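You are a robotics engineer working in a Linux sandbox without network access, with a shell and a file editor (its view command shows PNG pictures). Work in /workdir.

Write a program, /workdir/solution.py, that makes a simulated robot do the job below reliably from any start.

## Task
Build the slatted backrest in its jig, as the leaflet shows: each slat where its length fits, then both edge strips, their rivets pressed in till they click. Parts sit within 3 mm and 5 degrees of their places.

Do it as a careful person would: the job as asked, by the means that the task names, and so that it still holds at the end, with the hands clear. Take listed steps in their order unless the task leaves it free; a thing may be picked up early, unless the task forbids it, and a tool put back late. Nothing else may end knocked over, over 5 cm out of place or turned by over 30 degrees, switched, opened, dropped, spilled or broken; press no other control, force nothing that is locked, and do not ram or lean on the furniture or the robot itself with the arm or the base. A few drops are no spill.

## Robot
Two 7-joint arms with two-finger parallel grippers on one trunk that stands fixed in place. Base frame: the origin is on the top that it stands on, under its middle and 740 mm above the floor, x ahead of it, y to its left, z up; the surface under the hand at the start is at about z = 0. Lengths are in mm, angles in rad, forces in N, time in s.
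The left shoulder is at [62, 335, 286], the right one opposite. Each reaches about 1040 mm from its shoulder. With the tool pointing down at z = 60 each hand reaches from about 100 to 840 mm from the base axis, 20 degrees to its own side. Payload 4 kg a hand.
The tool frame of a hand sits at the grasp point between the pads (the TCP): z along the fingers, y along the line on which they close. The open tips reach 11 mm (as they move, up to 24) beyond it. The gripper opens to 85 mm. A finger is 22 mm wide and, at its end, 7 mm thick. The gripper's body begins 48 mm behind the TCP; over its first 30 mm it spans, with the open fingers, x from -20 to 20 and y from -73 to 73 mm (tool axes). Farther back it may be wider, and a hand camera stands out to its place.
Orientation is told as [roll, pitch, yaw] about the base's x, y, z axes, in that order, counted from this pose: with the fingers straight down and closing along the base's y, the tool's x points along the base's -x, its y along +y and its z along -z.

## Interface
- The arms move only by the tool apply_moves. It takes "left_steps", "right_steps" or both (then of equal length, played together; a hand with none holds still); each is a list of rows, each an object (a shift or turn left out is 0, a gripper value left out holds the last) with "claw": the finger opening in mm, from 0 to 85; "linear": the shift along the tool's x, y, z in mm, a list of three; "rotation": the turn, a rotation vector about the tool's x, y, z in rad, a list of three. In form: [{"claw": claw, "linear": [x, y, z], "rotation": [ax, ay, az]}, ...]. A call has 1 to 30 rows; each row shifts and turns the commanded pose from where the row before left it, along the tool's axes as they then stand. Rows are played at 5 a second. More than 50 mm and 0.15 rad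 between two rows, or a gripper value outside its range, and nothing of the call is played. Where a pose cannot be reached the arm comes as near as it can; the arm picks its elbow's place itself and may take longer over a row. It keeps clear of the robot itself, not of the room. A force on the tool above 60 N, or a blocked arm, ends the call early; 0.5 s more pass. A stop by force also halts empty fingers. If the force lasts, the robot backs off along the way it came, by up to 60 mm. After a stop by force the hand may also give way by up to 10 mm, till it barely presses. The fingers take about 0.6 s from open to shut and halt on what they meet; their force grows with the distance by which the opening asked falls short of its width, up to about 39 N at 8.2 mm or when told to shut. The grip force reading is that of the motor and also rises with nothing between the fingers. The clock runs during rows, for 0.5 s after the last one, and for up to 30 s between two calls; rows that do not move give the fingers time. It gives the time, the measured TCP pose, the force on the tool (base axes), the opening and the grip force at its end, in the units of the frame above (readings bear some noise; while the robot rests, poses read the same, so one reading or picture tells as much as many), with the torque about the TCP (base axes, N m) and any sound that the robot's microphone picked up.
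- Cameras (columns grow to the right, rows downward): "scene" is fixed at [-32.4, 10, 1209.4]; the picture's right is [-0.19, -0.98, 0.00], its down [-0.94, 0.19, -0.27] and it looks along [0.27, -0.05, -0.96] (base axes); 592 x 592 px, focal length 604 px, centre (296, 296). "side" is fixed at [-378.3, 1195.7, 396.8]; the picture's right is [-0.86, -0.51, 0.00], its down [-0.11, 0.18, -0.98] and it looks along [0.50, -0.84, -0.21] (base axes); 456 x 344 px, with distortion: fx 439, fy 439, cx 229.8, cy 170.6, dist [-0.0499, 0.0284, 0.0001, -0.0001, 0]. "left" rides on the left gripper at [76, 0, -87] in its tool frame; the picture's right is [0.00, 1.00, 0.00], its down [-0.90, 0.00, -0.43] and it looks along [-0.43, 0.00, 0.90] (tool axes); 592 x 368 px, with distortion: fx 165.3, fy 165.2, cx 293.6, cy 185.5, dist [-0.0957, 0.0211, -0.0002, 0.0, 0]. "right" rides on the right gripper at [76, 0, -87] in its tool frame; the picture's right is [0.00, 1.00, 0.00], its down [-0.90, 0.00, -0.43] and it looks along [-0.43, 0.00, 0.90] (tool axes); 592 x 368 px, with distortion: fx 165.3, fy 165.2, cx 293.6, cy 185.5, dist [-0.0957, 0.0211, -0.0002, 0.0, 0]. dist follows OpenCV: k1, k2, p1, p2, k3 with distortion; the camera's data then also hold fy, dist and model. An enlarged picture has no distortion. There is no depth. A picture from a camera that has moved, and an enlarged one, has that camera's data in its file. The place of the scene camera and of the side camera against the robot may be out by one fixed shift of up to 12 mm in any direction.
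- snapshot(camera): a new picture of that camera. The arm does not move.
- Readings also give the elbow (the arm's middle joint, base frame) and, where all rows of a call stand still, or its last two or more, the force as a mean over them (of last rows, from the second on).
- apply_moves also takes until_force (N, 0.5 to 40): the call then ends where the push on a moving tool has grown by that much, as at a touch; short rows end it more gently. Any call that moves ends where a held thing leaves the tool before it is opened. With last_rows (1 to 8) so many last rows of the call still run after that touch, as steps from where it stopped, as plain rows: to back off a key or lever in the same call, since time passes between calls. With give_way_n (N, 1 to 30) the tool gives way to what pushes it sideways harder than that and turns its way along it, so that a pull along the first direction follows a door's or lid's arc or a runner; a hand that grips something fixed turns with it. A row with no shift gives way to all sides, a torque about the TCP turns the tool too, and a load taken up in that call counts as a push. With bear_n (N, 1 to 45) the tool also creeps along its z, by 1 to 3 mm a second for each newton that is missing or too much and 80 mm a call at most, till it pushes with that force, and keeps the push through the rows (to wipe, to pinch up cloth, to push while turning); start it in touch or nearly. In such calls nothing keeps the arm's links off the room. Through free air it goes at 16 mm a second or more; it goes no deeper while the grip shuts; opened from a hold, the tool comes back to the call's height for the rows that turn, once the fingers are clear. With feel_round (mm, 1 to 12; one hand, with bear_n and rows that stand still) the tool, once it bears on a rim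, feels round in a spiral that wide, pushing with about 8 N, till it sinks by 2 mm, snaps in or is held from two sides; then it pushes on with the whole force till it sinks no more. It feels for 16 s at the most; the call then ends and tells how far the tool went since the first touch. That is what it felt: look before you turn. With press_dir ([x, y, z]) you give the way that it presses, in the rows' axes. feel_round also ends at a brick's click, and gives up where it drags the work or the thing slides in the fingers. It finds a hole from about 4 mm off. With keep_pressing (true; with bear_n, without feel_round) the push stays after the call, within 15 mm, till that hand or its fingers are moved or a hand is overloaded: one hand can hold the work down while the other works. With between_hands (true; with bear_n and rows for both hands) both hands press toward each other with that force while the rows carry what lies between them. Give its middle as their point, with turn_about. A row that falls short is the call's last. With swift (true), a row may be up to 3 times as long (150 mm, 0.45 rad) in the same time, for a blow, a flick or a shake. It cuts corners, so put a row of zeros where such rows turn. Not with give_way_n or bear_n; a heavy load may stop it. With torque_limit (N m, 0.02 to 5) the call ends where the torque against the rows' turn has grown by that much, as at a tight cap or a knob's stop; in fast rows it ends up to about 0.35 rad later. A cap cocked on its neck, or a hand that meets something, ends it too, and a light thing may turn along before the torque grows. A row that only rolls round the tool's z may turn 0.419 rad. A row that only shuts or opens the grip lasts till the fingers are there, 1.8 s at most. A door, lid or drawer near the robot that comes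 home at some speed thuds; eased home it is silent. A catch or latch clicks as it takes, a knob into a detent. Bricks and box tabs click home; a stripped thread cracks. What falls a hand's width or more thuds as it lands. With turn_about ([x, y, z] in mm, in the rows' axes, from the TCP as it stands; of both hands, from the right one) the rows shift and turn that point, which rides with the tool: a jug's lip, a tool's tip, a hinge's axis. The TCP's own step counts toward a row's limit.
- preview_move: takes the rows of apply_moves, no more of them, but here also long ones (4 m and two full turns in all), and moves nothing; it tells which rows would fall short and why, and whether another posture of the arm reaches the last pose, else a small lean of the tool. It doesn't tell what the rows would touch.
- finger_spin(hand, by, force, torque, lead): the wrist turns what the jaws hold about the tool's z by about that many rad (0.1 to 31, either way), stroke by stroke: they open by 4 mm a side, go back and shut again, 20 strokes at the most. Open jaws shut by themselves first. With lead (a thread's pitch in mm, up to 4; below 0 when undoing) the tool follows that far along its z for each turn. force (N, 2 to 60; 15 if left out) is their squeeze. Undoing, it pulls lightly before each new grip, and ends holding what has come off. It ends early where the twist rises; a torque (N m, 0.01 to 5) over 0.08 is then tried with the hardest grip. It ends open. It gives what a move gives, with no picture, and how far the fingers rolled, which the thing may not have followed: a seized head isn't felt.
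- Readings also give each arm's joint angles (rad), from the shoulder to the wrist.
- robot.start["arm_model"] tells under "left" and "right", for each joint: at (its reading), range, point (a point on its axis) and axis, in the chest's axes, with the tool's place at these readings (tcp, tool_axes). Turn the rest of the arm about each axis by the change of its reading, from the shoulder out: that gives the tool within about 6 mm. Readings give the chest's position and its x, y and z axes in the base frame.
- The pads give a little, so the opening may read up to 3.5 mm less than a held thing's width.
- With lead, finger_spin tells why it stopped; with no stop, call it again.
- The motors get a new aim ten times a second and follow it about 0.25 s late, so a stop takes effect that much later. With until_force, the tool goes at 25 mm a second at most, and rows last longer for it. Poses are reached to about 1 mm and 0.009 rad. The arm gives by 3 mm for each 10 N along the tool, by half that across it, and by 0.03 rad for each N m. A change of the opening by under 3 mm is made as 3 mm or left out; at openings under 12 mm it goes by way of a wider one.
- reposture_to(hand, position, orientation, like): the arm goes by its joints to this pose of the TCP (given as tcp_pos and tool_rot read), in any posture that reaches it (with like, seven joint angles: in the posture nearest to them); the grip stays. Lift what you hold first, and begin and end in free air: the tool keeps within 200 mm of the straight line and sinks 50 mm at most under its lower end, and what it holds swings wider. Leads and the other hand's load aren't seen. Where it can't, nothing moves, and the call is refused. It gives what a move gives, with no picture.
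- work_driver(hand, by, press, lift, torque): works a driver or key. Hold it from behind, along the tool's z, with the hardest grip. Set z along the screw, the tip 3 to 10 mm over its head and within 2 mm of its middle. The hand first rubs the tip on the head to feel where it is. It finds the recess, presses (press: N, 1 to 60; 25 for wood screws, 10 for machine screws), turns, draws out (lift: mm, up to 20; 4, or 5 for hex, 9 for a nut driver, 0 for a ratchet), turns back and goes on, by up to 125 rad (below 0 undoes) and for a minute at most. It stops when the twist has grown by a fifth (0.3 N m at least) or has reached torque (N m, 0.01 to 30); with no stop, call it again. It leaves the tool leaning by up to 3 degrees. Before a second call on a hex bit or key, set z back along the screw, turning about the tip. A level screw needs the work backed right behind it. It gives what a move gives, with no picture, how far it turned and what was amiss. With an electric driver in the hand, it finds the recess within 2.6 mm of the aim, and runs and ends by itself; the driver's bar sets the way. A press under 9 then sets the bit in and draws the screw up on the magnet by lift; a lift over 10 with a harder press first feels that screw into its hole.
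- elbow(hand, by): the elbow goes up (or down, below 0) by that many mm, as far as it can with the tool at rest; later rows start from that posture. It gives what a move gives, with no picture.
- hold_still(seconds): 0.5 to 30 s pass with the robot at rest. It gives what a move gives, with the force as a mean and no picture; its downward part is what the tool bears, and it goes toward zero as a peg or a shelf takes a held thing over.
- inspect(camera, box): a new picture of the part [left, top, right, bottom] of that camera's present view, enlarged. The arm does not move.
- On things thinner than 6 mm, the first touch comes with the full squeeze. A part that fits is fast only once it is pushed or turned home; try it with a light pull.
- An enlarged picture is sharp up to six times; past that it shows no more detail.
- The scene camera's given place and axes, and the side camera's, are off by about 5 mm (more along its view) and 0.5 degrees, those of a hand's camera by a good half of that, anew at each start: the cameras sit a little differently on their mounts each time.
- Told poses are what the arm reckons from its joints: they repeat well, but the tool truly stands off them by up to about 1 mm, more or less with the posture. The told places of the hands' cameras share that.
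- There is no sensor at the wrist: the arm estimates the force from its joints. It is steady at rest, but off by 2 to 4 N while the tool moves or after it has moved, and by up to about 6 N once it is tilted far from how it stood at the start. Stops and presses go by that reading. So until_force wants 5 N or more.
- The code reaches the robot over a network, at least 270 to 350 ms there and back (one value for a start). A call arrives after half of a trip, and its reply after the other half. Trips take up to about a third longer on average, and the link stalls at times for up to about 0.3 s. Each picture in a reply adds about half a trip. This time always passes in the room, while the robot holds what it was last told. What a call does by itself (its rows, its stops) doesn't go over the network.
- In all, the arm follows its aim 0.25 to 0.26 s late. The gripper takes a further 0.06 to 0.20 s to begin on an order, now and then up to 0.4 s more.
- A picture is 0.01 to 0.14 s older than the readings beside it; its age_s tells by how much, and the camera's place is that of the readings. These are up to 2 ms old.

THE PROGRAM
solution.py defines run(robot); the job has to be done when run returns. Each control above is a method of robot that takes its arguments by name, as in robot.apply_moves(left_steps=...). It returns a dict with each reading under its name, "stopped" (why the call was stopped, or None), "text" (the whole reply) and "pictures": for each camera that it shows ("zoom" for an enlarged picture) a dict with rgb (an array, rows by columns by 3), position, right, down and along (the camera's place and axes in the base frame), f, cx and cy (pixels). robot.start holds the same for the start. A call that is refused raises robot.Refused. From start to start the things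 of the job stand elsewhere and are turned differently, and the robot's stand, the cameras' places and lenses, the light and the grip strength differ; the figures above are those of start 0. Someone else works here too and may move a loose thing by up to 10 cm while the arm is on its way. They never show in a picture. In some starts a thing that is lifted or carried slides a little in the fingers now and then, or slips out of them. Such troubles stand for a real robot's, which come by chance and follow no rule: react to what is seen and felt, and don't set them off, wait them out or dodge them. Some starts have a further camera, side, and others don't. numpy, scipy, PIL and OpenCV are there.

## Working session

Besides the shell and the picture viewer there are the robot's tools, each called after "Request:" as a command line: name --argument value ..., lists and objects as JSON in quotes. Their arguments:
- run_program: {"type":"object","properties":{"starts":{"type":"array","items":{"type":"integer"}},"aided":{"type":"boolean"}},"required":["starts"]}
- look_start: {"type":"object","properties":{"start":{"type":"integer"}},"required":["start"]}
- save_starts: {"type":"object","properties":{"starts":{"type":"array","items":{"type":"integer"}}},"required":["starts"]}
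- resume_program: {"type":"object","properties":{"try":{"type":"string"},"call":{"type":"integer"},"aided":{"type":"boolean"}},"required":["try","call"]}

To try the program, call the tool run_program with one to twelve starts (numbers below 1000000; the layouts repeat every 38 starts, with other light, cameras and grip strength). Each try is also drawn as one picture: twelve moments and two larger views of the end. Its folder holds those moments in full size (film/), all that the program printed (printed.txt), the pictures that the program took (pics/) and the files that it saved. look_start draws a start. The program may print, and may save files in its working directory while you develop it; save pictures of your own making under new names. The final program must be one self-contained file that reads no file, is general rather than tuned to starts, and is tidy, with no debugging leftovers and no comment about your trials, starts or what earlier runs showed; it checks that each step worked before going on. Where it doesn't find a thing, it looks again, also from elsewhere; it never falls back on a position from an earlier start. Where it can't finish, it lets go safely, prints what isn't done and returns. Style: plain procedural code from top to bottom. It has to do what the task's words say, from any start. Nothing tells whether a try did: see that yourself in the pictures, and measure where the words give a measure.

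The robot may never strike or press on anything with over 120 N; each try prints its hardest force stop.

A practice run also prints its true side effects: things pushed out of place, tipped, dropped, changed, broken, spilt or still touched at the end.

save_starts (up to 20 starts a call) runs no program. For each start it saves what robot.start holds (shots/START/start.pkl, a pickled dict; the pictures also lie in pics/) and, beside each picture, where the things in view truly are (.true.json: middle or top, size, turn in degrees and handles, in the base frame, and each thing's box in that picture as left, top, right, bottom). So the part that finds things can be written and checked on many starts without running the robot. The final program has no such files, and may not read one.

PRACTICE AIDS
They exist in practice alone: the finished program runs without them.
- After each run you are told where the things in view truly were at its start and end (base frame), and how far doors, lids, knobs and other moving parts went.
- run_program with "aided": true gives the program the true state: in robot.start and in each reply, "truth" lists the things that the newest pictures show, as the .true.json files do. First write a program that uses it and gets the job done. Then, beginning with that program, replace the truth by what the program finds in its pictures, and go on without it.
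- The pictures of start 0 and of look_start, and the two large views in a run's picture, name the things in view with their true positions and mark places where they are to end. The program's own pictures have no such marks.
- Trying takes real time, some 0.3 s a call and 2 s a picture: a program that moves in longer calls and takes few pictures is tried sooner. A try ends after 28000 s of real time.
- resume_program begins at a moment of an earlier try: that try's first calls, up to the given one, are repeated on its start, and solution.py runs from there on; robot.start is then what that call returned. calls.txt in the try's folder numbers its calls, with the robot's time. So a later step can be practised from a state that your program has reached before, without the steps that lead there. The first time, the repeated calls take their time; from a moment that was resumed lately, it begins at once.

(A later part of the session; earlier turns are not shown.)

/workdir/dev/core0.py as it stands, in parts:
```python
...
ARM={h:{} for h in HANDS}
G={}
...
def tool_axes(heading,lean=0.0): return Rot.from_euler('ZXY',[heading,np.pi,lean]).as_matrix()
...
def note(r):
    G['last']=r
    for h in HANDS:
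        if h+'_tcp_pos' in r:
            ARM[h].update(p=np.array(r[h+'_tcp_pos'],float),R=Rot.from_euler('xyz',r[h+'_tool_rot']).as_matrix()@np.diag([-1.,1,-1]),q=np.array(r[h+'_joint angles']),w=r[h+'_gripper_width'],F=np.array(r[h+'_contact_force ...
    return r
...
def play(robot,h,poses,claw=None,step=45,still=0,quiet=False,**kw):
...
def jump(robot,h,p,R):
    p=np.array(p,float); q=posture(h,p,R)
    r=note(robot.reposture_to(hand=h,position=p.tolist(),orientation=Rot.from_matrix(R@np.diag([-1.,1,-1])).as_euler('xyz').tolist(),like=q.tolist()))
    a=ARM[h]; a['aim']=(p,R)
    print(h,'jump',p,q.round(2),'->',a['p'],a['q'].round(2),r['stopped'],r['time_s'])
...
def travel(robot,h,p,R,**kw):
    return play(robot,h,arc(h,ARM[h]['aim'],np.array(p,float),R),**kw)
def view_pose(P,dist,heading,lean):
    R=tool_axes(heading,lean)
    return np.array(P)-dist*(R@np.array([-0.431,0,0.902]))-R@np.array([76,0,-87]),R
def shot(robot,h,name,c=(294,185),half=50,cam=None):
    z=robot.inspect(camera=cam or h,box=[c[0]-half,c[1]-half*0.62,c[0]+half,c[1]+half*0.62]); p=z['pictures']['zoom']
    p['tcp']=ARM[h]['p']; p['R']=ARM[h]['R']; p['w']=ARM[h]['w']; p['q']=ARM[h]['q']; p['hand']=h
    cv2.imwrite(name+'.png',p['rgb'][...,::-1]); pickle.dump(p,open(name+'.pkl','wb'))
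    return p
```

```bash
cd /workdir; ls runs; cut -c1-700 runs/007*/printed.txt | grep -v "^left_\|^right_\|^chest" | head -24
```

```text
003_start27
004_start0
005_start0
006_start14
007_start14
left jump [360. 400. 330.] [-0.23  0.    0.    1.78 -0.    1.36  0.23] -> [359.4 399.8 329.6] [-0.3   0.   -0.07  1.79 -0.    1.35  0.24] None 7.5
right jump [ 400. -330.  250.] [ 0.    0.14  0.    1.9   0.    1.1  -0.  ] -> [ 400.4 -330.   250.1] [-0.02  0.14 -0.02  1.9   0.    1.1  -0.  ] None 15.4
real 9.938204288482666
{'stopped': None, 'text': 'right hand would fall short: row 2 (row 2: joint 4 at its end (1 is at the shoulder); short by 94.0 mm and 0.0 rad; no clear posture reaches the last pose from here; it does with the tool turned by [-0.367, 0.367, 0.0] rad about the base axes)', 'right hand would fall short': 'row 2 (row 2: joint 4 at its end (1 is at the shoulder); short by 94.0 mm and 0.0 rad; no clear posture reaches the last pose from here; it does with the tool turned by [-0.367, 0.367, 0.0] rad about the base axes)', 'pictures': {}}
{'stopped': None, 'text': 'every row is in reach', 'every row is in reach': '', 'pictures': {}}
right go [ 400. -330.  120.] err [-150.7    0.3    0.6] [-4. -2.  1.] F [ 1.4  0.2 -1.2] w 85.2 q [-0.69  0.14 -0.76  2.53  0.21  0.52 -0.24] None t 20.2
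['time_s: 20.2', 'right hand out of reach, approached as far as the arm can: row 7 (row 7: joint 4 at its end (1 is at the shoulder); short by 9.0 mm and 0.0 rad)', "right joints allow a turn about the tool's z of: [2.793, -5.061]"]
time_s: 20.2
right hand out of reach, approached as far as the arm can: row 7 (row 7: joint 4 at its end (1 is at the shoulder); short by 9.0 mm and 0.0 rad)
right joints allow a turn about the tool's z of: [2.793, -5.061]
right go [ 270.  -132.4  106.4] err [-0.4 -0.2  0. ] [-0. -0.  1.] F [ 1.1 -0.2 -1. ] w 85.2 q [ 0.98  0.48  0.18  2.06  0.02  0.9  -2.82] None t 24.6
right go [ 247.6 -181.4  121.5] err [ 3.4  0.8 -0.7] [-29.  11.   0.] F [1.9 0.1 0. ] w 85.2 q [ 0.42  0.12 -0.13  2.53 -0.22  0.35 -2.34] None t 26.8
right go [ 260.2 -148.2  108.5] err [ 3.7  0.7 -1.7] [-28.  19.   1.] F [-0.6 -0.7 -1.2] w 85.2 q [ 0.66  0.32 -0.23  2.3   0.32  0.59 -1.94] None t 30.6
right go [ 284.7 -130.9  123.1] err [ 3.8  0.8 -2.9] [-23.  17.  -0.] F [-0.2  1.2 -1.1] w 85.2 q [ 0.18  0.52 -0.73  2.06  0.4   0.91 -0.46] None t 34.7
right go [ 263.5 -152.1  108.5] err [ 3.8  0.7 -2. ] [-24.  11.  -4.] F [ 2.3  0.4 -0.1] w 85.2 q [-0.25  0.63 -1.21  2.3   0.77  0.75  0.69] None t 38.8
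right go [ 296.8 -144.4  100.9] err [ 3.   0.3 -2.3] [-25.  13.  -1.] F [ 0.   2.1 -1.6] w 85.2 q [-0.2   1.21 -1.39  1.81  0.75  1.46  1.85] None t 42.3
right go [ 468.  -112.4  106.4] err [ 3.5  0.  -5.3] [-24.  14.   0.] F [ 1.   1.4 -0.9] w 85.2 q [ 0.85  0.81  0.45  1.44 -0.14  1.21 -2.42] None t 53.1
['time_s: 53.1', "right joints allow a turn about the tool's z of: [1.396, -6.283]"]
right go [ 473.6 -144.   115.9] err [-0.7  0.2 -0.4] [ 1. -3. -5.] F [ 1.4 -0.3 -0.2] w 85.2 q [ 0.32  0.59 -0.05  1.73 -0.09  0.86 -1.11] None t 56.8
right go [ 439.  -147.7  104. ] err [-0.3  0.9  0.6] [-6. -3. -4.] F [ 1.5 -2.3  0.9] w 85.2 q [ 0.07  0.44 -0.37  2.27  0.46  0.08 -0.13] None t 61.0
right go [ 461.9 -131.7  108.5] err [ 0.  -0.4  0.1] [-1. -1. -1.] F [-1.  -0.1 -0.1] w 85.2 q [-0.23  0.9  -1.1   1.72  0.78  1.08  1.29] None t 65.5
right go [458.7  94.3 108.4] err [-0.1  0.1 -0.6] [-5.  1. -4.] F [-0.3  0.1 -0.7] w 85.2 q [ 0.84  0.83  0.05  1.26 -0.04  1.06 -2.59] None t 74.6
right go [439.   82.3 104. ] err [ 0.5 -0.3 -0.8] [-7.  2. -5.] F [ 1.5 -2.7  1. ] w 85.2 q [ 0.6   0.65 -0.39  1.83  0.82  0.42 -0.88] None t 80.4
right go [461.9  98.3 108.5] err [ 0.4 -0.7 -0.2] [-6.  3. -7.] F [-0.1 -0.4 -1.3] w 85.2 q [ 0.33  1.09 -1.06  1.2   0.83  1.3   1.09] None t 84.9
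```

```bash
cd /workdir; cut -c1-200 runs/007*/printed.txt | grep -v "^left_\|^right_\|^chest" | sed -n '25,52p'; cd runs/007_start14; python3 - <<'E'
import cv2,numpy as np
L=[cv2.imread(f) for f in ('g0.png','g1.png','g2.png')]
M=np.hstack([l[::-1,::-1] for l in L])
M=(255*(M/255.)**0.7).astype(np.uint8)
cv2.imwrite('/workdir/view/a.png',M)
E
```

```text
right go [260.7 114.3 108.4] err [0.3 0.6 0. ] [-3. -1. -3.] F [ 0.2 -0.2 -0.6] w 85.2 q [ 1.17  0.64  0.04  1.65 -0.03  0.86 -2.92] None t 94.0
right go [241.  102.3 104. ] err [-0.2 -0.  -0.9] [-3.  3. -1.] F [ 0.6 -0.8  1.1] w 85.2 q [ 1.2   0.51 -0.17  2.08  0.96  0.38 -1.5 ] None t 99.7
right go [263.9 118.3 108.5] err [-0.5  0.2 -0.2] [ 1.  4. -9.] F [-0.7  0.2 -0.8] w 85.2 q [ 0.49  0.93 -1.08  1.64  0.82  1.06  0.62] None t 104.3
right go [374.8 -27.7 293.8] err [-0.5  0.6  0.3] [ 1. -1. -4.] F [ 0.6  1.2 -1.6] w 85.2 q [-0.22  0.86 -1.52  1.47  0.5   1.44  1.17] None t 107.2
right go [347.9 -28.4 293.8] err [-0.5  0.9  0.3] [-0.  3. -4.] F [ 1.3 -0.3  0.3] w 85.2 q [-0.27  0.12 -1.17  1.94  0.19  0.77 -0.19] None t 111.5
right go [347.9  -1.6 293.8] err [-0.1  1.1 -0.3] [-1. -3. -9.] F [1.8 0.3 0.2] w 85.2 q [ 0.76  0.46 -0.55  1.46  0.58  1.52 -2.2 ] None t 115.8
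right go [346.3 -47.  292.1] err [-0.4  0.7  0.6] [-6. -3. -8.] F [ 0.5  0.3 -0.7] w 85.2 q [ 0.63  0.4  -0.3   1.44  0.16  1.52 -2.95] None t 119.6
real 94.16701579093933
right go [361. -15. 130.] err [-0.9  0.1 -0.4] [ 0.  2. -6.] F [0.2 0.8 0.7] w 85.2 q [ 0.14  0.82 -1.12  1.78  0.83  1.1   0.01] None t 126.5
right go [361. -15. 100.] err [-0.3  0.1  0.5] [ 0.  2. -9.] F [ 1.1 -1.3  1.9] w 85.2 q [ 0.16  0.86 -1.07  1.82  0.87  1.03 -0.03] None t 127.9
right go [361. -15. 100.] err [-0.1  0.2  0.7] [ 0.  2. -9.] F [ 0.3 -0.3  1.6] w 85.2 q [ 0.17  0.85 -1.07  1.82  0.87  1.03 -0.02] None t 129.4
right go [361. -15. 100.] err [-0.2  0.1  0.6] [ 0.  2. -9.] F [1.1 0.4 1.2] w 85.2 q [ 0.17  0.85 -1.06  1.82  0.87  1.03 -0.02] None t 131.2
right go [361. -15. 100.] err [-0.3 -0.4  0. ] [ 0.  2. -9.] F [ 2.  -0.2 -0.8] w 85.2 q [ 0.16  0.86 -1.07  1.82  0.88  1.04 -0.03] None t 133.0
right go [361. -15. 100.] err [0.  0.3 0.3] [ 0.  2. -9.] F [ 0.7 -0.1  1.2] w 85.2 q [ 0.16  0.86 -1.07  1.81  0.87  1.03 -0.03] None t 136.0
right go [361. -15. 100.] err [-0.4  0.   0.6] [ 0.  2. -9.] F [ 0.7 -0.6  0.6] w 85.2 q [ 0.17  0.85 -1.06  1.82  0.87  1.03 -0.02] None t 139.1
right go [361.3 -15.  100. ] err [-0.5  0.2  0.1] [ 0.  2. -9.] F [1.2 0.1 1.2] w 85.2 q [ 0.16  0.86 -1.07  1.82  0.88  1.04 -0.03] None t 141.1
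right go [361.6 -15.  100. ] err [0.1 0.  0.2] [ 0.  2. -9.] F [0.1 0.5 1.2] w 85.2 q [ 0.16  0.86 -1.07  1.81  0.88  1.04 -0.03] None t 143.1
right go [361.9 -15.  100. ] err [0.1 0.2 0. ] [ 0.  2. -9.] F [-0.1  0.5  1.1] w 85.2 q [ 0.17  0.86 -1.06  1.81  0.87  1.03 -0.02] None t 145.1
right go [362.2 -15.  100. ] err [-0.3  0.2 -0.1] [ 0.  2. -9.] F [0.3 0.5 1.4] w 85.2 q [ 0.17  0.85 -1.06  1.81  0.87  1.03 -0.02] None t 147.1
right go [361. -15. 100.] err [-0.3 -0.3 -0.3] [  0.   2. -11.] F [ 0.2 -1.1  1.1] w 85.2 q [ 0.16  0.86 -1.07  1.82  0.88  1.04 -0.03] None t 149.2
right go [361. -15. 100.] err [-0.4 -0.1 -0.2] [-2.  3. -5.] F [0.8 0.4 1. ] w 85.2 q [ 0.16  0.86 -1.07  1.82  0.88  1.04 -0.02] None t 151.0
right go [361. -15. 100.] err [-0.1  0.   0. ] [-2.  2. -7.] F [ 0.3 -1.2  1.5] w 85.2 q [ 0.16  0.86 -1.07  1.82  0.87  1.03 -0.02] None t 152.8
right go [361. -15. 100.] err [-0.2  0.   0. ] [-2.  2. -9.] F [-0.4  0.7  0.6] w 85.2 q [ 0.17  0.85 -1.06  1.82  0.87  1.03 -0.02] None t 154.7
real 119.3292727470398
right go [ 330. -520.  150.] err [ 72.  104.1 -10.4] [-8.  2. 17.] F [ 0.8 -0.3 -0.6] w 85.2 q [-1.08  0.74 -1.29  2.04  0.85  1.06  0.95] stopped in row 18 (right hand): the arm was blocked (upper ar
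['time_s: 159.8', "right joints allow a turn about the tool's z of: [6.283, -2.618]", 'the right upper arm leant on something, up to 33 N', 'stops so far: 1', 'stopped in row 18 (right hand): the arm 
right go [ 402.  -415.9  139.6] err [ 0.1  0.1 -0.1] [ 1.  0. -0.] F [ 0.7 -0.4 -0.5] w 85.2 q [-1.08  0.74 -1.29  2.04  0.85  1.06  0.95] None t 161.6
right go [ 402.  -415.9  139.6] err [ 0.1  0.1 -0.1] [ 1.  0. -0.] F [ 0.9 -0.3 -0.6] w 60.4 q [-1.08  0.74 -1.29  2.04  0.85  1.06  0.95] None t 164.3
```

View /workdir/view/a.png

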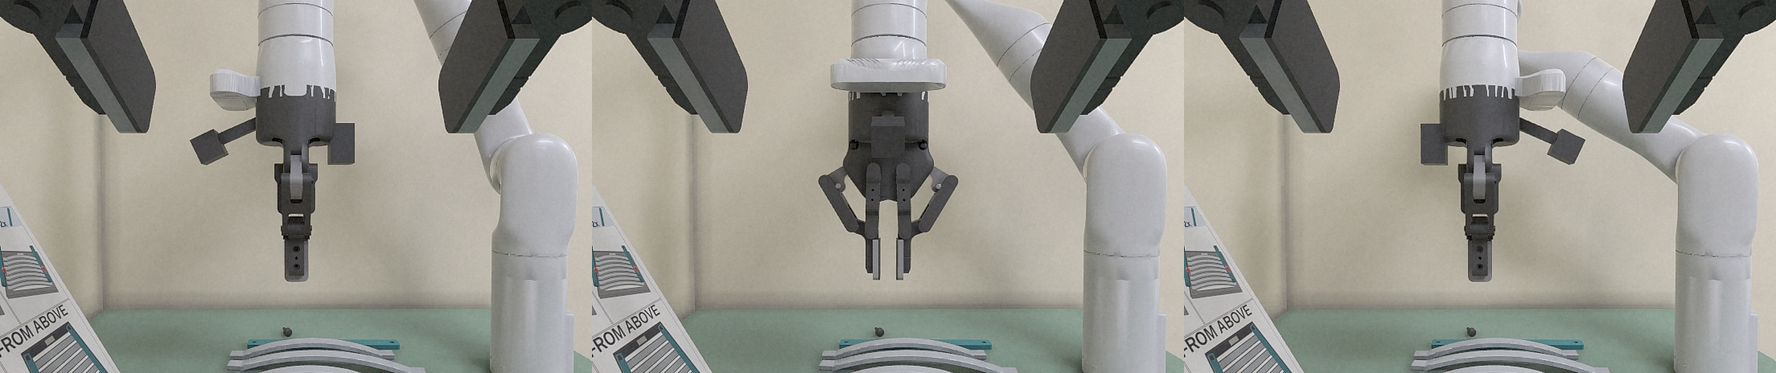

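```bash
cd /workdir/runs/007_start14; ls film; python3 - <<'E'
import cv2,numpy as np,glob
L=[cv2.resize(cv2.imread(f),(400,400)) for f in sorted(glob.glob('film/*.png'))]
M=np.vstack([np.hstack(L[i:i+4]) for i in (0,4,8)])
cv2.imwrite('/workdir/view/a.png',M)
E
```

```text
00_0s.png
01_15s.png
02_31s.png
03_50s.png
04_65s.png
05_80s.png
06_107s.png
07_127s.png
08_145s.png
09_162s.png
10_182s.png
11_193s.png
```

View /workdir/view/a.png

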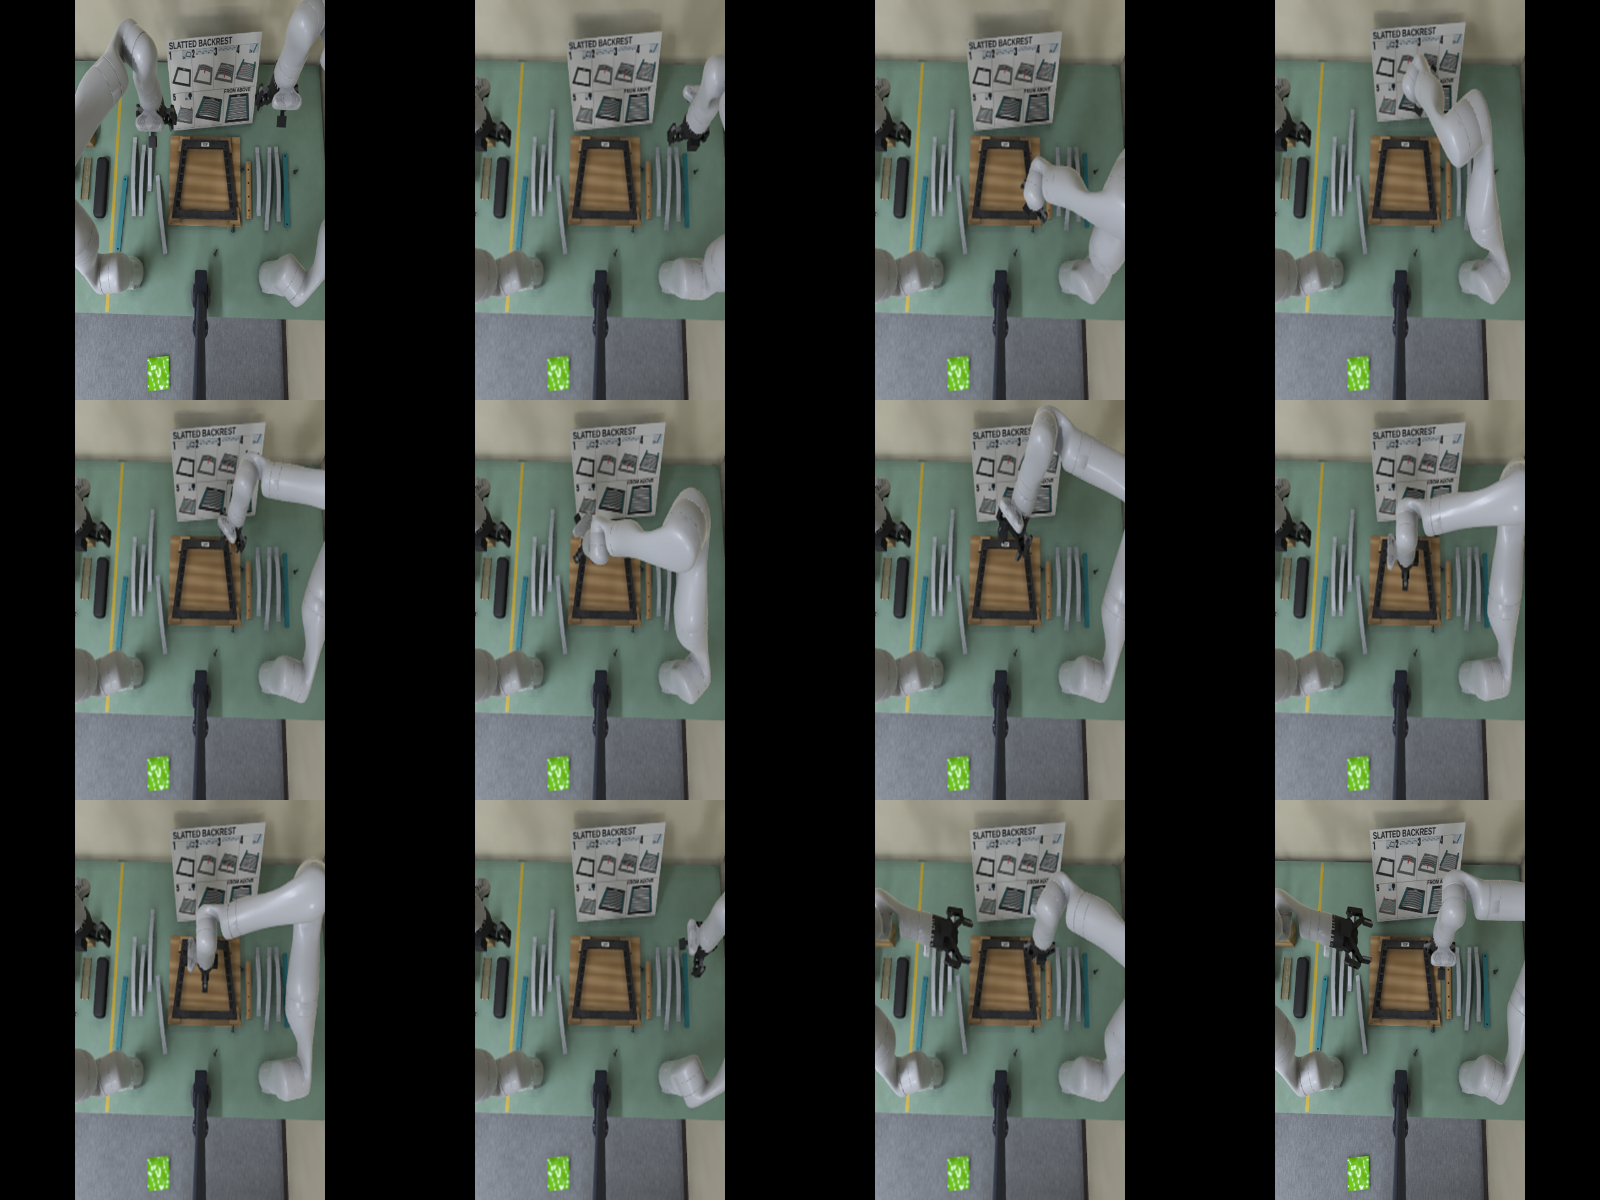

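```bash
cd /workdir; cat > dev/vis0.py <<'E'
import cv2, numpy as np, pickle
from scipy.spatial.transform import Rotation as Rot
from scipy import ndimage as ndi
def load(f): return pickle.load(open(f,'rb'))
def cam(pic,m=np.zeros(6)):
    A=np.array([pic['right'],pic['down'],pic['along']]); u,_,v=np.linalg.svd(A); A=u@v
    return pic['position']+A.T@m[:3], Rot.from_rotvec(m[3:]).as_matrix()@A
def project(pic,P,m=np.zeros(6)):
    C,A=cam(pic,m); Q=(np.asarray(P)-C)@A.T
    x,y=Q[...,0]/Q[...,2],Q[...,1]/Q[...,2]
    if 'dist' in pic:
        k1,k2,p1,p2,k3=pic['dist']; r2=x*x+y*y; g=1+k1*r2+k2*r2**2+k3*r2**3
        x,y=x*g+2*p1*x*y+p2*(r2+2*x*x),y*g+p1*(r2+2*y*y)+2*p2*x*y
    return np.stack([pic['cx']-0.5+pic['f']*x,pic['cy']-0.5+pic.get('fy',pic['f'])*y],-1)
def ortho(pic,x0,x1,y0,y1,z,res,m=np.zeros(6)):
    X,Y=np.meshgrid(np.arange(x1,x0,-res),np.arange(y1,y0,-res),indexing='ij')
    uv=project(pic,np.stack([X,Y,np.full_like(X,z)],-1),m).astype(np.float32)
    return cv2.remap(pic['rgb'],uv[...,0],uv[...,1],cv2.INTER_CUBIC)
def segs(S,step=2.0,trim=1.0):
    P=[];T=[]
    for a,b in S:
        a,b=np.array(a,float),np.array(b,float); L=np.linalg.norm(b-a); t=(b-a)/L
        n=max(2,int(L/step)); s=np.linspace(trim,L-trim,n); P.append(a+s[:,None]*t); T.append(np.tile(t,(n,1)))
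    return np.vstack(P),np.vstack(T)
def find_edges(img,uv,n,reach,pol):
    s=np.arange(-reach-2,reach+2.01,0.5); t=np.stack([-n[:,1],n[:,0]],-1); prof=0
    for k in (-2,-1,0,1,2):
        g=(uv[:,None]+s[None,:,None]*n[:,None]+k*t[:,None]).astype(np.float32)
        prof=prof+cv2.remap(img,g[...,0],g[...,1],cv2.INTER_LINEAR,borderMode=cv2.BORDER_REPLICATE)/5
    d=ndi.gaussian_filter1d(prof,1.5,axis=1,order=1)*2
    d=np.where(pol[:,None]==0,np.abs(d),d*pol[:,None])
    sc=(d*np.exp(-0.5*(s/reach)**2))[:,4:-4]; i=sc.argmax(1)+4; r=np.arange(len(i))
    for _ in range(2): i=np.clip(i+(d[r,i+1]>d[r,i])*1-(d[r,i-1]>d[r,i])*1,1,len(s)-2)
    a,b,c=d[r,i-1],d[r,i],d[r,i+1]
    return s[i]+0.25*np.clip((a-c)/np.minimum(a-2*b+c,-1e-9),-2,2),b
E
python3 - <<'E'
import sys; sys.path.insert(0,'/workdir/dev')
from vis0 import *
L=[cv2.resize(cv2.imread(f'/workdir/runs/007_start14/k{i:02d}.png'),None,fx=0.75,fy=0.75) for i in range(20)]
M=np.vstack([np.hstack(L[i:i+4]) for i in range(0,20,4)])
cv2.imwrite('/workdir/view/a.png',(255*(M/255.)**0.7).astype(np.uint8))
E
```

```text
(no output)
```

View /workdir/view/a.png

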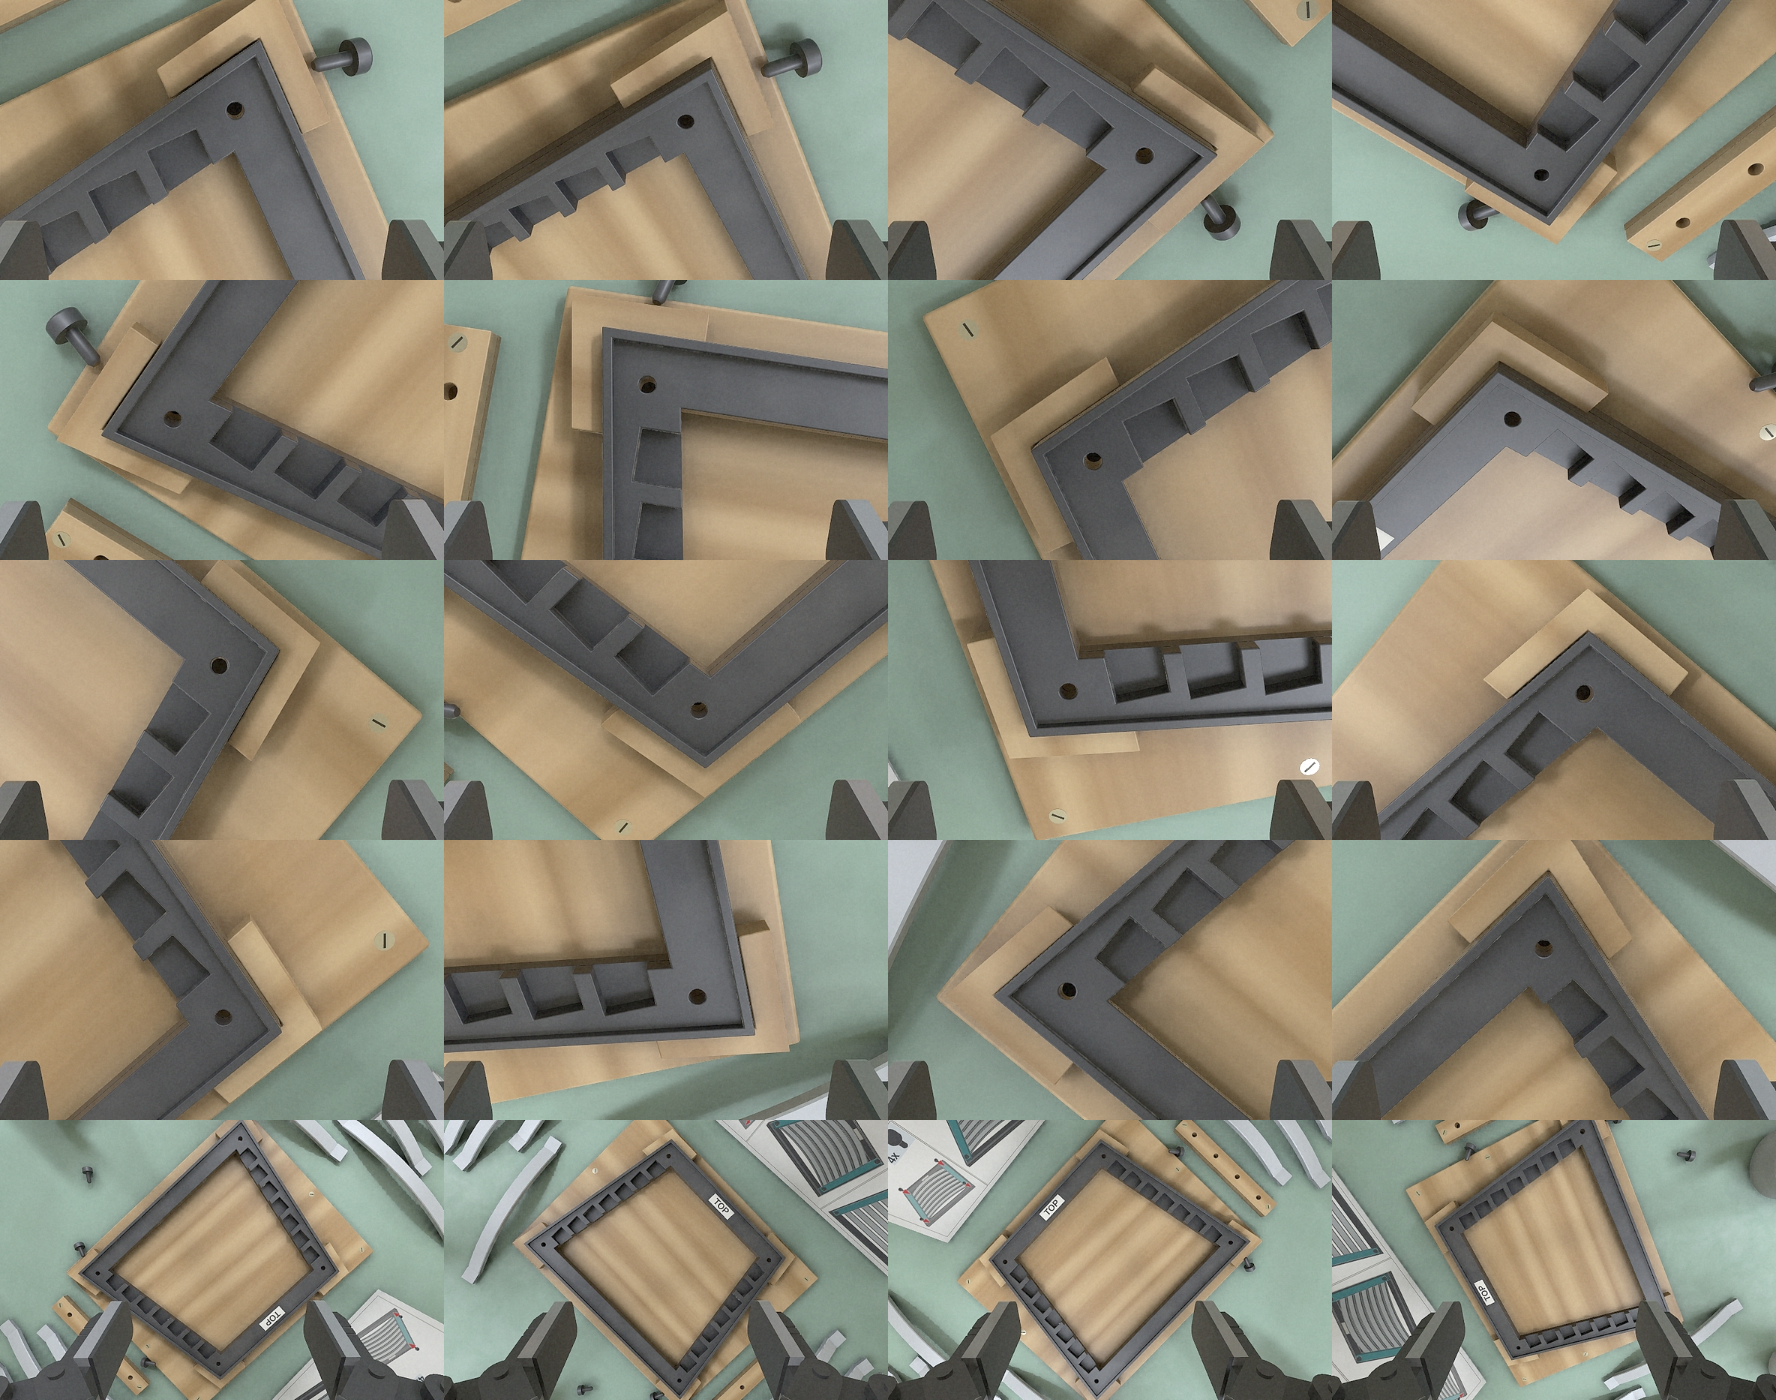

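```bash
cd /workdir; cat > dev/geo1.py <<'E'
import sys; sys.path.insert(0,'/workdir/dev')
from vis0 import *
from scipy.optimize import least_squares
np.set_printoptions(precision=2,suppress=True,linewidth=170)
pics=[load(f'/workdir/runs/007_start14/k{i:02d}.pkl') for i in range(20)]
uv=np.array([(235,108),(685,121),(1144,156),(1541,175),(173,419),(648,384),(1094,461),(1512,419),(219,665),(699,710),(1069,690),(1584,693),(223,1017),(698,996),(1068,990),(1544,948)],float)
uv[:,0]%=444; uv[:,1]%=280; uv/=0.75
idx=[0]*6+[1]*4+[2]*3+[3]*3
def res(x):
    H=x[6:].reshape(4,3)
    return np.r_[np.concatenate([project(pics[i],H[idx[i]],x[:6])-uv[i] for i in range(16)]),x[:3]/3,x[3:6]/0.005]
x=least_squares(res,np.r_[np.zeros(6),[252,-156,24,470,-121,24,470,91,24,252,126,24]]).x
print(x[:3],x[3:6]*1000,x[6:].reshape(4,3),res(x).std())
names='cx cy yaw zr U V0 sl zt hu1 hv1 hu2 hv2 hr iu iv pw pv pitch pu0 zp rim'.split()
g0=np.array([361,-15,0,28,130,143,0.1615,25,109,141,109,106,3.7,102,115,11,130,30,0,18,3])
def model(g,C,which):
    cx,cy,yaw,zr,U,V0,sl,zt,hu1,hv1,hu2,hv2,hr,iu,iv,pw,pv,pitch,pu0,zp,rim=g
    Rz=Rot.from_euler('z',yaw).as_matrix(); c=Rz.T@(C-[cx,cy,0]); S=[]; pol=[]
    def add(a,b,out,p,occl=True):
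        a,b=np.array(a,float),np.array(b,float); t=b-a; n=np.array([t[1],-t[0],0]); 
        if n@np.array(out)<0: a,b=b,a; n=-n
        S.append((a,b)); pol.append((p,(not occl) or (n/np.linalg.norm(n))@(c-(a+b)/2)<-3))
    for s in (1,-1):
        add([-U,s*(V0+sl*U),zr],[U,s*(V0-sl*U),zr],[0,s,0],1)
        add([s*U,-(V0-s*sl*U),zr],[s*U,V0-s*sl*U,zr],[s,0,0],1)
        if which>0:
            add([s*iu,-(iv-s*sl*iu),zt],[s*iu,iv-s*sl*iu,zt],[-s,0,0],1)
            for k in range(-3,4):
                u=pu0+k*pitch; v=pv-sl*k*pitch
                add([u-pw,s*(iv-sl*(u-pw)),zp],[u+pw,s*(iv-sl*(u+pw)),zp],[0,-s,0],1)
                add([u+pw,s*(iv-sl*(u+pw)),zt],[u+pitch-pw,s*(iv-sl*(u+pitch-pw)),zt],[0,-s,0],1)
                add([u-pw,s*v,zt],[u+pw,s*v,zt],[0,-s,0],-1,False)
                for e in (1,-1): add([u+e*pw,s*v,zt],[u+e*pw,s*(v-12),zt],[-e,0,0],-1,False)
    P=[];T=[];PO=[];OK=[]
    for (a,b),(p,ok),n in zip(S,pol,NS if which else NS0):
        s=np.linspace(0.08,0.92,n)[:,None]; P.append(a+s*(b-a)); T.append(np.tile((b-a)/np.linalg.norm(b-a),(n,1))); PO+=[p]*n; OK+=[ok]*n
    a=np.linspace(0,2*np.pi,24,endpoint=False)
    for u,v in ((-hu1,hv1),(-hu1,-hv1),(hu2,hv2),(hu2,-hv2)):
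        P.append(np.c_[u+hr*np.cos(a),v+hr*np.sin(a),zt+0*a]); T.append(np.c_[-np.sin(a),np.cos(a),0*a]); PO+=[1]*24; OK+=[True]*24
    return np.vstack(P)@Rz.T+[cx,cy,0],np.vstack(T)@Rz.T,np.array(PO),np.array(OK)
NS0=[130,130]*2; NS=([130,130,100]+[8,3,8,5,5]*7)*2
z=np.r_[x[:6],g0,np.zeros(20*6)]
z[6+9]=(x[16]-x[7])/2; z[6+11]=(x[13]-x[10])/2
sig=np.r_[[3]*3,[0.005]*3,[5,5,0.02,3,3,3,.01,3,3,3,3,3,1,3,3,1,3,1,1,3,1],np.tile([0.15]*3+[0.0004]*3,20)]; z0=z.copy()
gray=[cv2.cvtColor(p['rgb'],cv2.COLOR_RGB2GRAY).astype(np.float32) for p in pics]
ng=len(g0)
for it,(reach,which) in enumerate([(8,0),(5,0),(3,0),(8,1),(6,1),(4,1),(3,1),(2,1),(2,1)]):
    Hs=np.diag(1/sig**2); b=(z0-z)/sig**2; allr=[]
    for i,p in enumerate(pics):
        ii=np.r_[np.arange(6+ng),6+ng+6*i+np.arange(6)]; zz=z[ii]
        def pr(zz):
            m=zz[:6]+zz[-6:]; P,T,PO,OK=model(zz[6:6+ng],cam(p,m)[0],which); return project(p,P,m),project(p,P+0.1*T,m),PO,OK
        uv,uv2,PO,OK=pr(zz); t=uv2-uv; t/=np.linalg.norm(t,axis=1)[:,None]; n=np.c_[-t[:,1],t[:,0]]
        OK=OK&(uv[:,0]>5)&(uv[:,0]<586)&(uv[:,1]>5)&(uv[:,1]<(290 if i<16 else 230))
        d,st=find_edges(gray[i],uv[OK],n[OK],reach,PO[OK])
        J=np.array([((pr(zz+np.eye(len(zz))[k]*sig[ii[k]]*0.01)[0]-uv)[OK]*n[OK]).sum(1)/(sig[ii[k]]*0.01) for k in range(len(zz))]).T
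        w=(st>2)/(1+(d/(reach/3))**2)/0.8**2; allr.append(d[st>2])
        Hs[np.ix_(ii,ii)]+=J.T@(J*w[:,None]); b[ii]+=J.T@(w*d)
    z+=np.linalg.solve(Hs,b)
    print(it,np.median(np.abs(np.concatenate(allr))).round(2),z[:3],z[3:6]*1000)
print({k:round(float(v),3) for k,v in zip(names,z[6:6+ng])})
print((z[6+ng:].reshape(-1,6)*[1,1,1,1e3,1e3,1e3]).std(0))
pickle.dump((z[:6],z[6:6+ng],z[6+ng:].reshape(-1,6)),open('/workdir/dev/geo1.pkl','wb'))
L=[]
for i in (0,3,5,8,10,13):
    p=pics[i]; m=z[:6]+z[6+ng+6*i:][:6]; P,T,PO,OK=model(z[6:6+ng],cam(p,m)[0],1); im=(255*(p['rgb']/255.)**0.6).astype(np.uint8)
    for u,v in project(p,P[OK],m): cv2.circle(im,(int(u*16),int(v*16)),8,(255,0,0),-1,cv2.LINE_AA,4)
    L.append(im)
cv2.imwrite('/workdir/view/a.png',np.vstack([np.hstack(L[:3]),np.hstack(L[3:])])[...,::-1])
E
time python3 dev/geo1.py
```

```text
[0.62 0.03 0.49] [-0.25 -3.21  0.94] [[ 250.52 -158.81   23.8 ]
 [ 471.28 -121.6    24.66]
 [ 471.33   91.28   23.88]
 [ 250.53  128.42   23.73]] 0.5564219512915521
0 3.8 [ 1.38 -0.4  -5.71] [ 1.2   0.45 -3.91]
1 0.96 [ 1.61 -0.52 -5.61] [ 1.55  1.41 -5.11]
2 0.5 [ 1.59 -0.7  -5.33] [ 2.27  1.28 -5.03]
3 1.53 [ 1.77 -0.01 -6.36] [-0.86  1.86 -4.44]
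4 1.0 [ 1.62  0.27 -6.81] [-2.31  1.07 -4.09]
5 0.53 [ 1.54  0.23 -6.77] [-2.43  0.65 -3.91]
6 0.31 [ 1.37  0.04 -6.76] [-1.65 -0.1  -3.91]
7 0.21 [ 1.31 -0.21 -6.74] [-0.57 -0.4  -3.89]
8 0.17 [ 1.3  -0.3  -6.71] [-0.15 -0.41 -3.92]
{'cx': 361.112, 'cy': -15.093, 'yaw': -0.0, 'zr': 26.963, 'U': 130.164, 'V0': 142.146, 'sl': 0.17, 'zt': 23.626, 'hu1': 111.106, 'hv1': 143.882, 'hu2': 110.889, 'hv2': 106.093, 'hr': 3.331, 'iu': 104.13, 'iv': 112.143, 'pw': 10.544, 'pv': 129.492, 'pitch': 27.98, 'pu0': -0.209, 'zp': 16.275, 'rim': 3.0}
[0.11 0.07 0.05 0.15 0.23 0.13]
real	0m10.683s
user	0m10.569s
sys	0m0.124s
```

View /workdir/view/a.png

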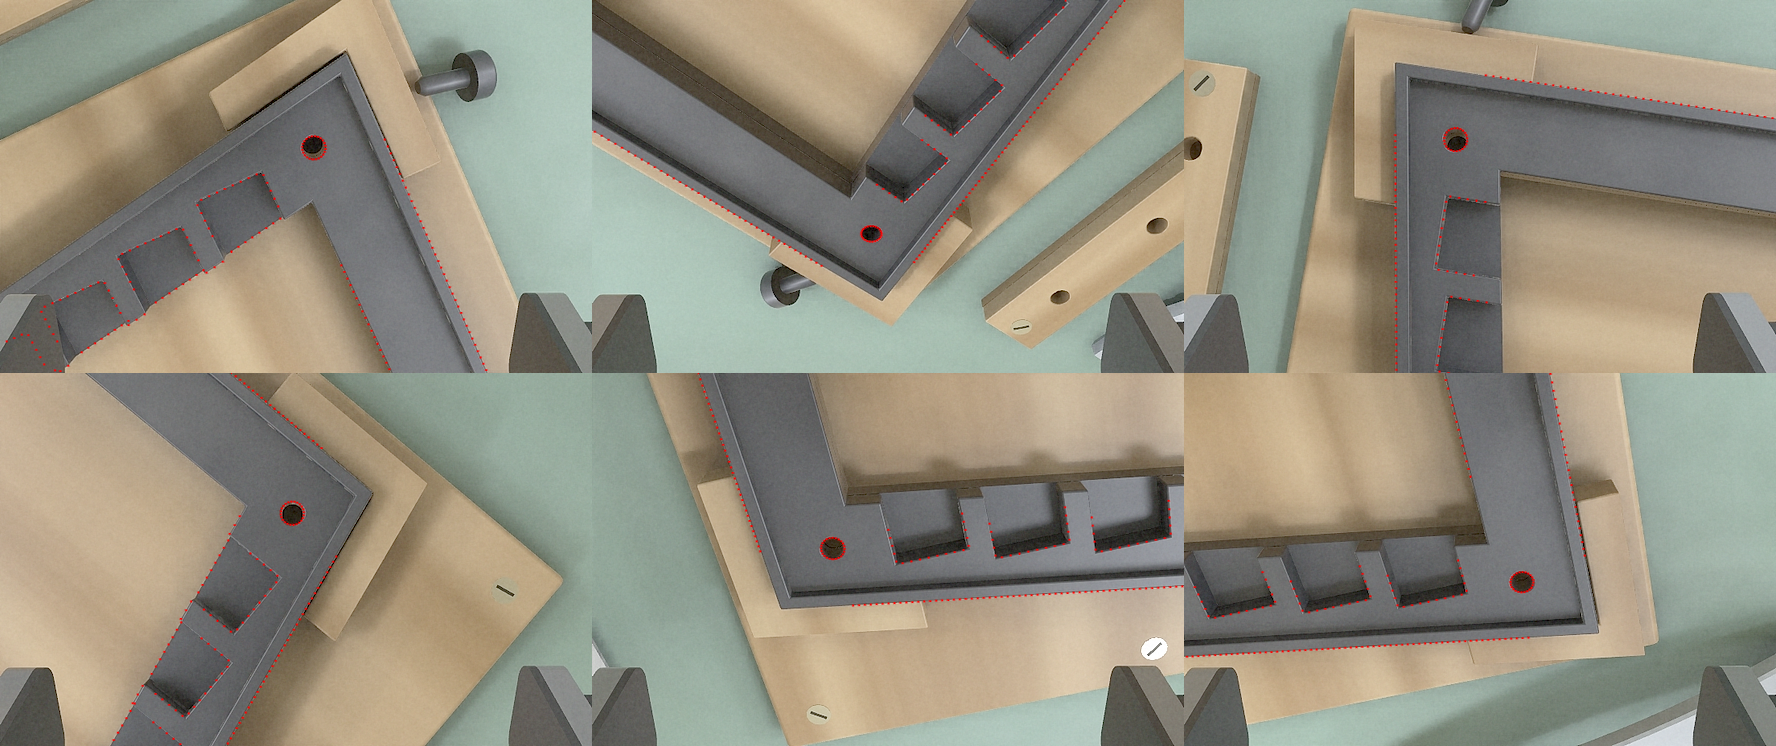

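```bash
cd /workdir; cat dev/core0.py > solution.py; cat >> solution.py <<'E'
def up(robot,h):
    a=ARM[h]; p=a['p']; t=G['last']['time_s']; e0=G['last'][h+'_elbow']
    r=note(robot.elbow(hand=h,by=200)); print('elbow',e0,'->',r[h+'_elbow'],a['q'].round(2),(a['p']-p).round(1),round(r['time_s']-t,1),[l for l in r['text'].split('\n') if not l.startswith(('left_','right_','chest'))])
def run(robot):
    note(robot.start); h='right'
    jump(robot,'left',[360,400,330],tool_axes(0))
    jump(robot,'right',[400,-330,250],tool_axes(0))
    T=np.array([361,-15,120.])
    travel(robot,h,T,tool_axes(1.57)); up(robot,h); up(robot,h)
    def rep():
        p=robot.snapshot(camera='right')['pictures']['right']; return p
    out=[]
    for k in range(16):
        r=play(robot,h,[(T,tool_axes(1.57+0.002*k))],still=1,quiet=True); out.append(r['right_tool_rot'][2])
    print('yaw',out); out=[]
    for k in range(15,-1,-1):
        r=play(robot,h,[(T,tool_axes(1.57+0.002*k))],still=1,quiet=True); out.append(r['right_tool_rot'][2])
    print('yaw',out); out=[]
    for k in range(12):
        R=tool_axes(1.57+0.002*k)
        r=play(robot,h,[(T,tool_axes(1.67)),(T,R)],still=1,quiet=True); out.append(r['right_tool_rot'][2])
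    print('yaw jump',out); out=[]
    for k in list(range(14))+list(range(13,-1,-1)):
        r=play(robot,h,[(T+[0.25*k,0,0],tool_axes(1.57))],still=1,quiet=True); out.append((ARM[h]['p']-T).round(1).tolist())
    print('x',out); out=[]
    for k in range(12):
        r=play(robot,h,[(T+[0,0.25*k,8],tool_axes(1.57)),(T+[0,0.25*k,0],tool_axes(1.57))],step=4,still=1,quiet=True); out.append((ARM[h]['p']-T).round(1).tolist())
    print('y',out); k=0
    for P,d,half,views in (([397,-489,8],170,49,((0.7,0.3),(2.2,0.3),(2.2,-0.3))),
                    ([450,-400,8],190,70,((1.5,0.0),(-1.5,0.1),(0,0.3))),
                    ([356,-360,14],260,130,((1.5,-0.2),(1.5,0.4),(-1.5,-0.1))),
                    ([356,-230,14],220,110,((1.5,-0.2),(-1.5,0.1)))):
        for hd,ln in views:
            p,R=view_pose(P,d,hd,ln)
            jump(robot,h,p,R); shot(robot,h,'k%02d'%k,half=half); k+=1
E
```

```text
(no output)
```

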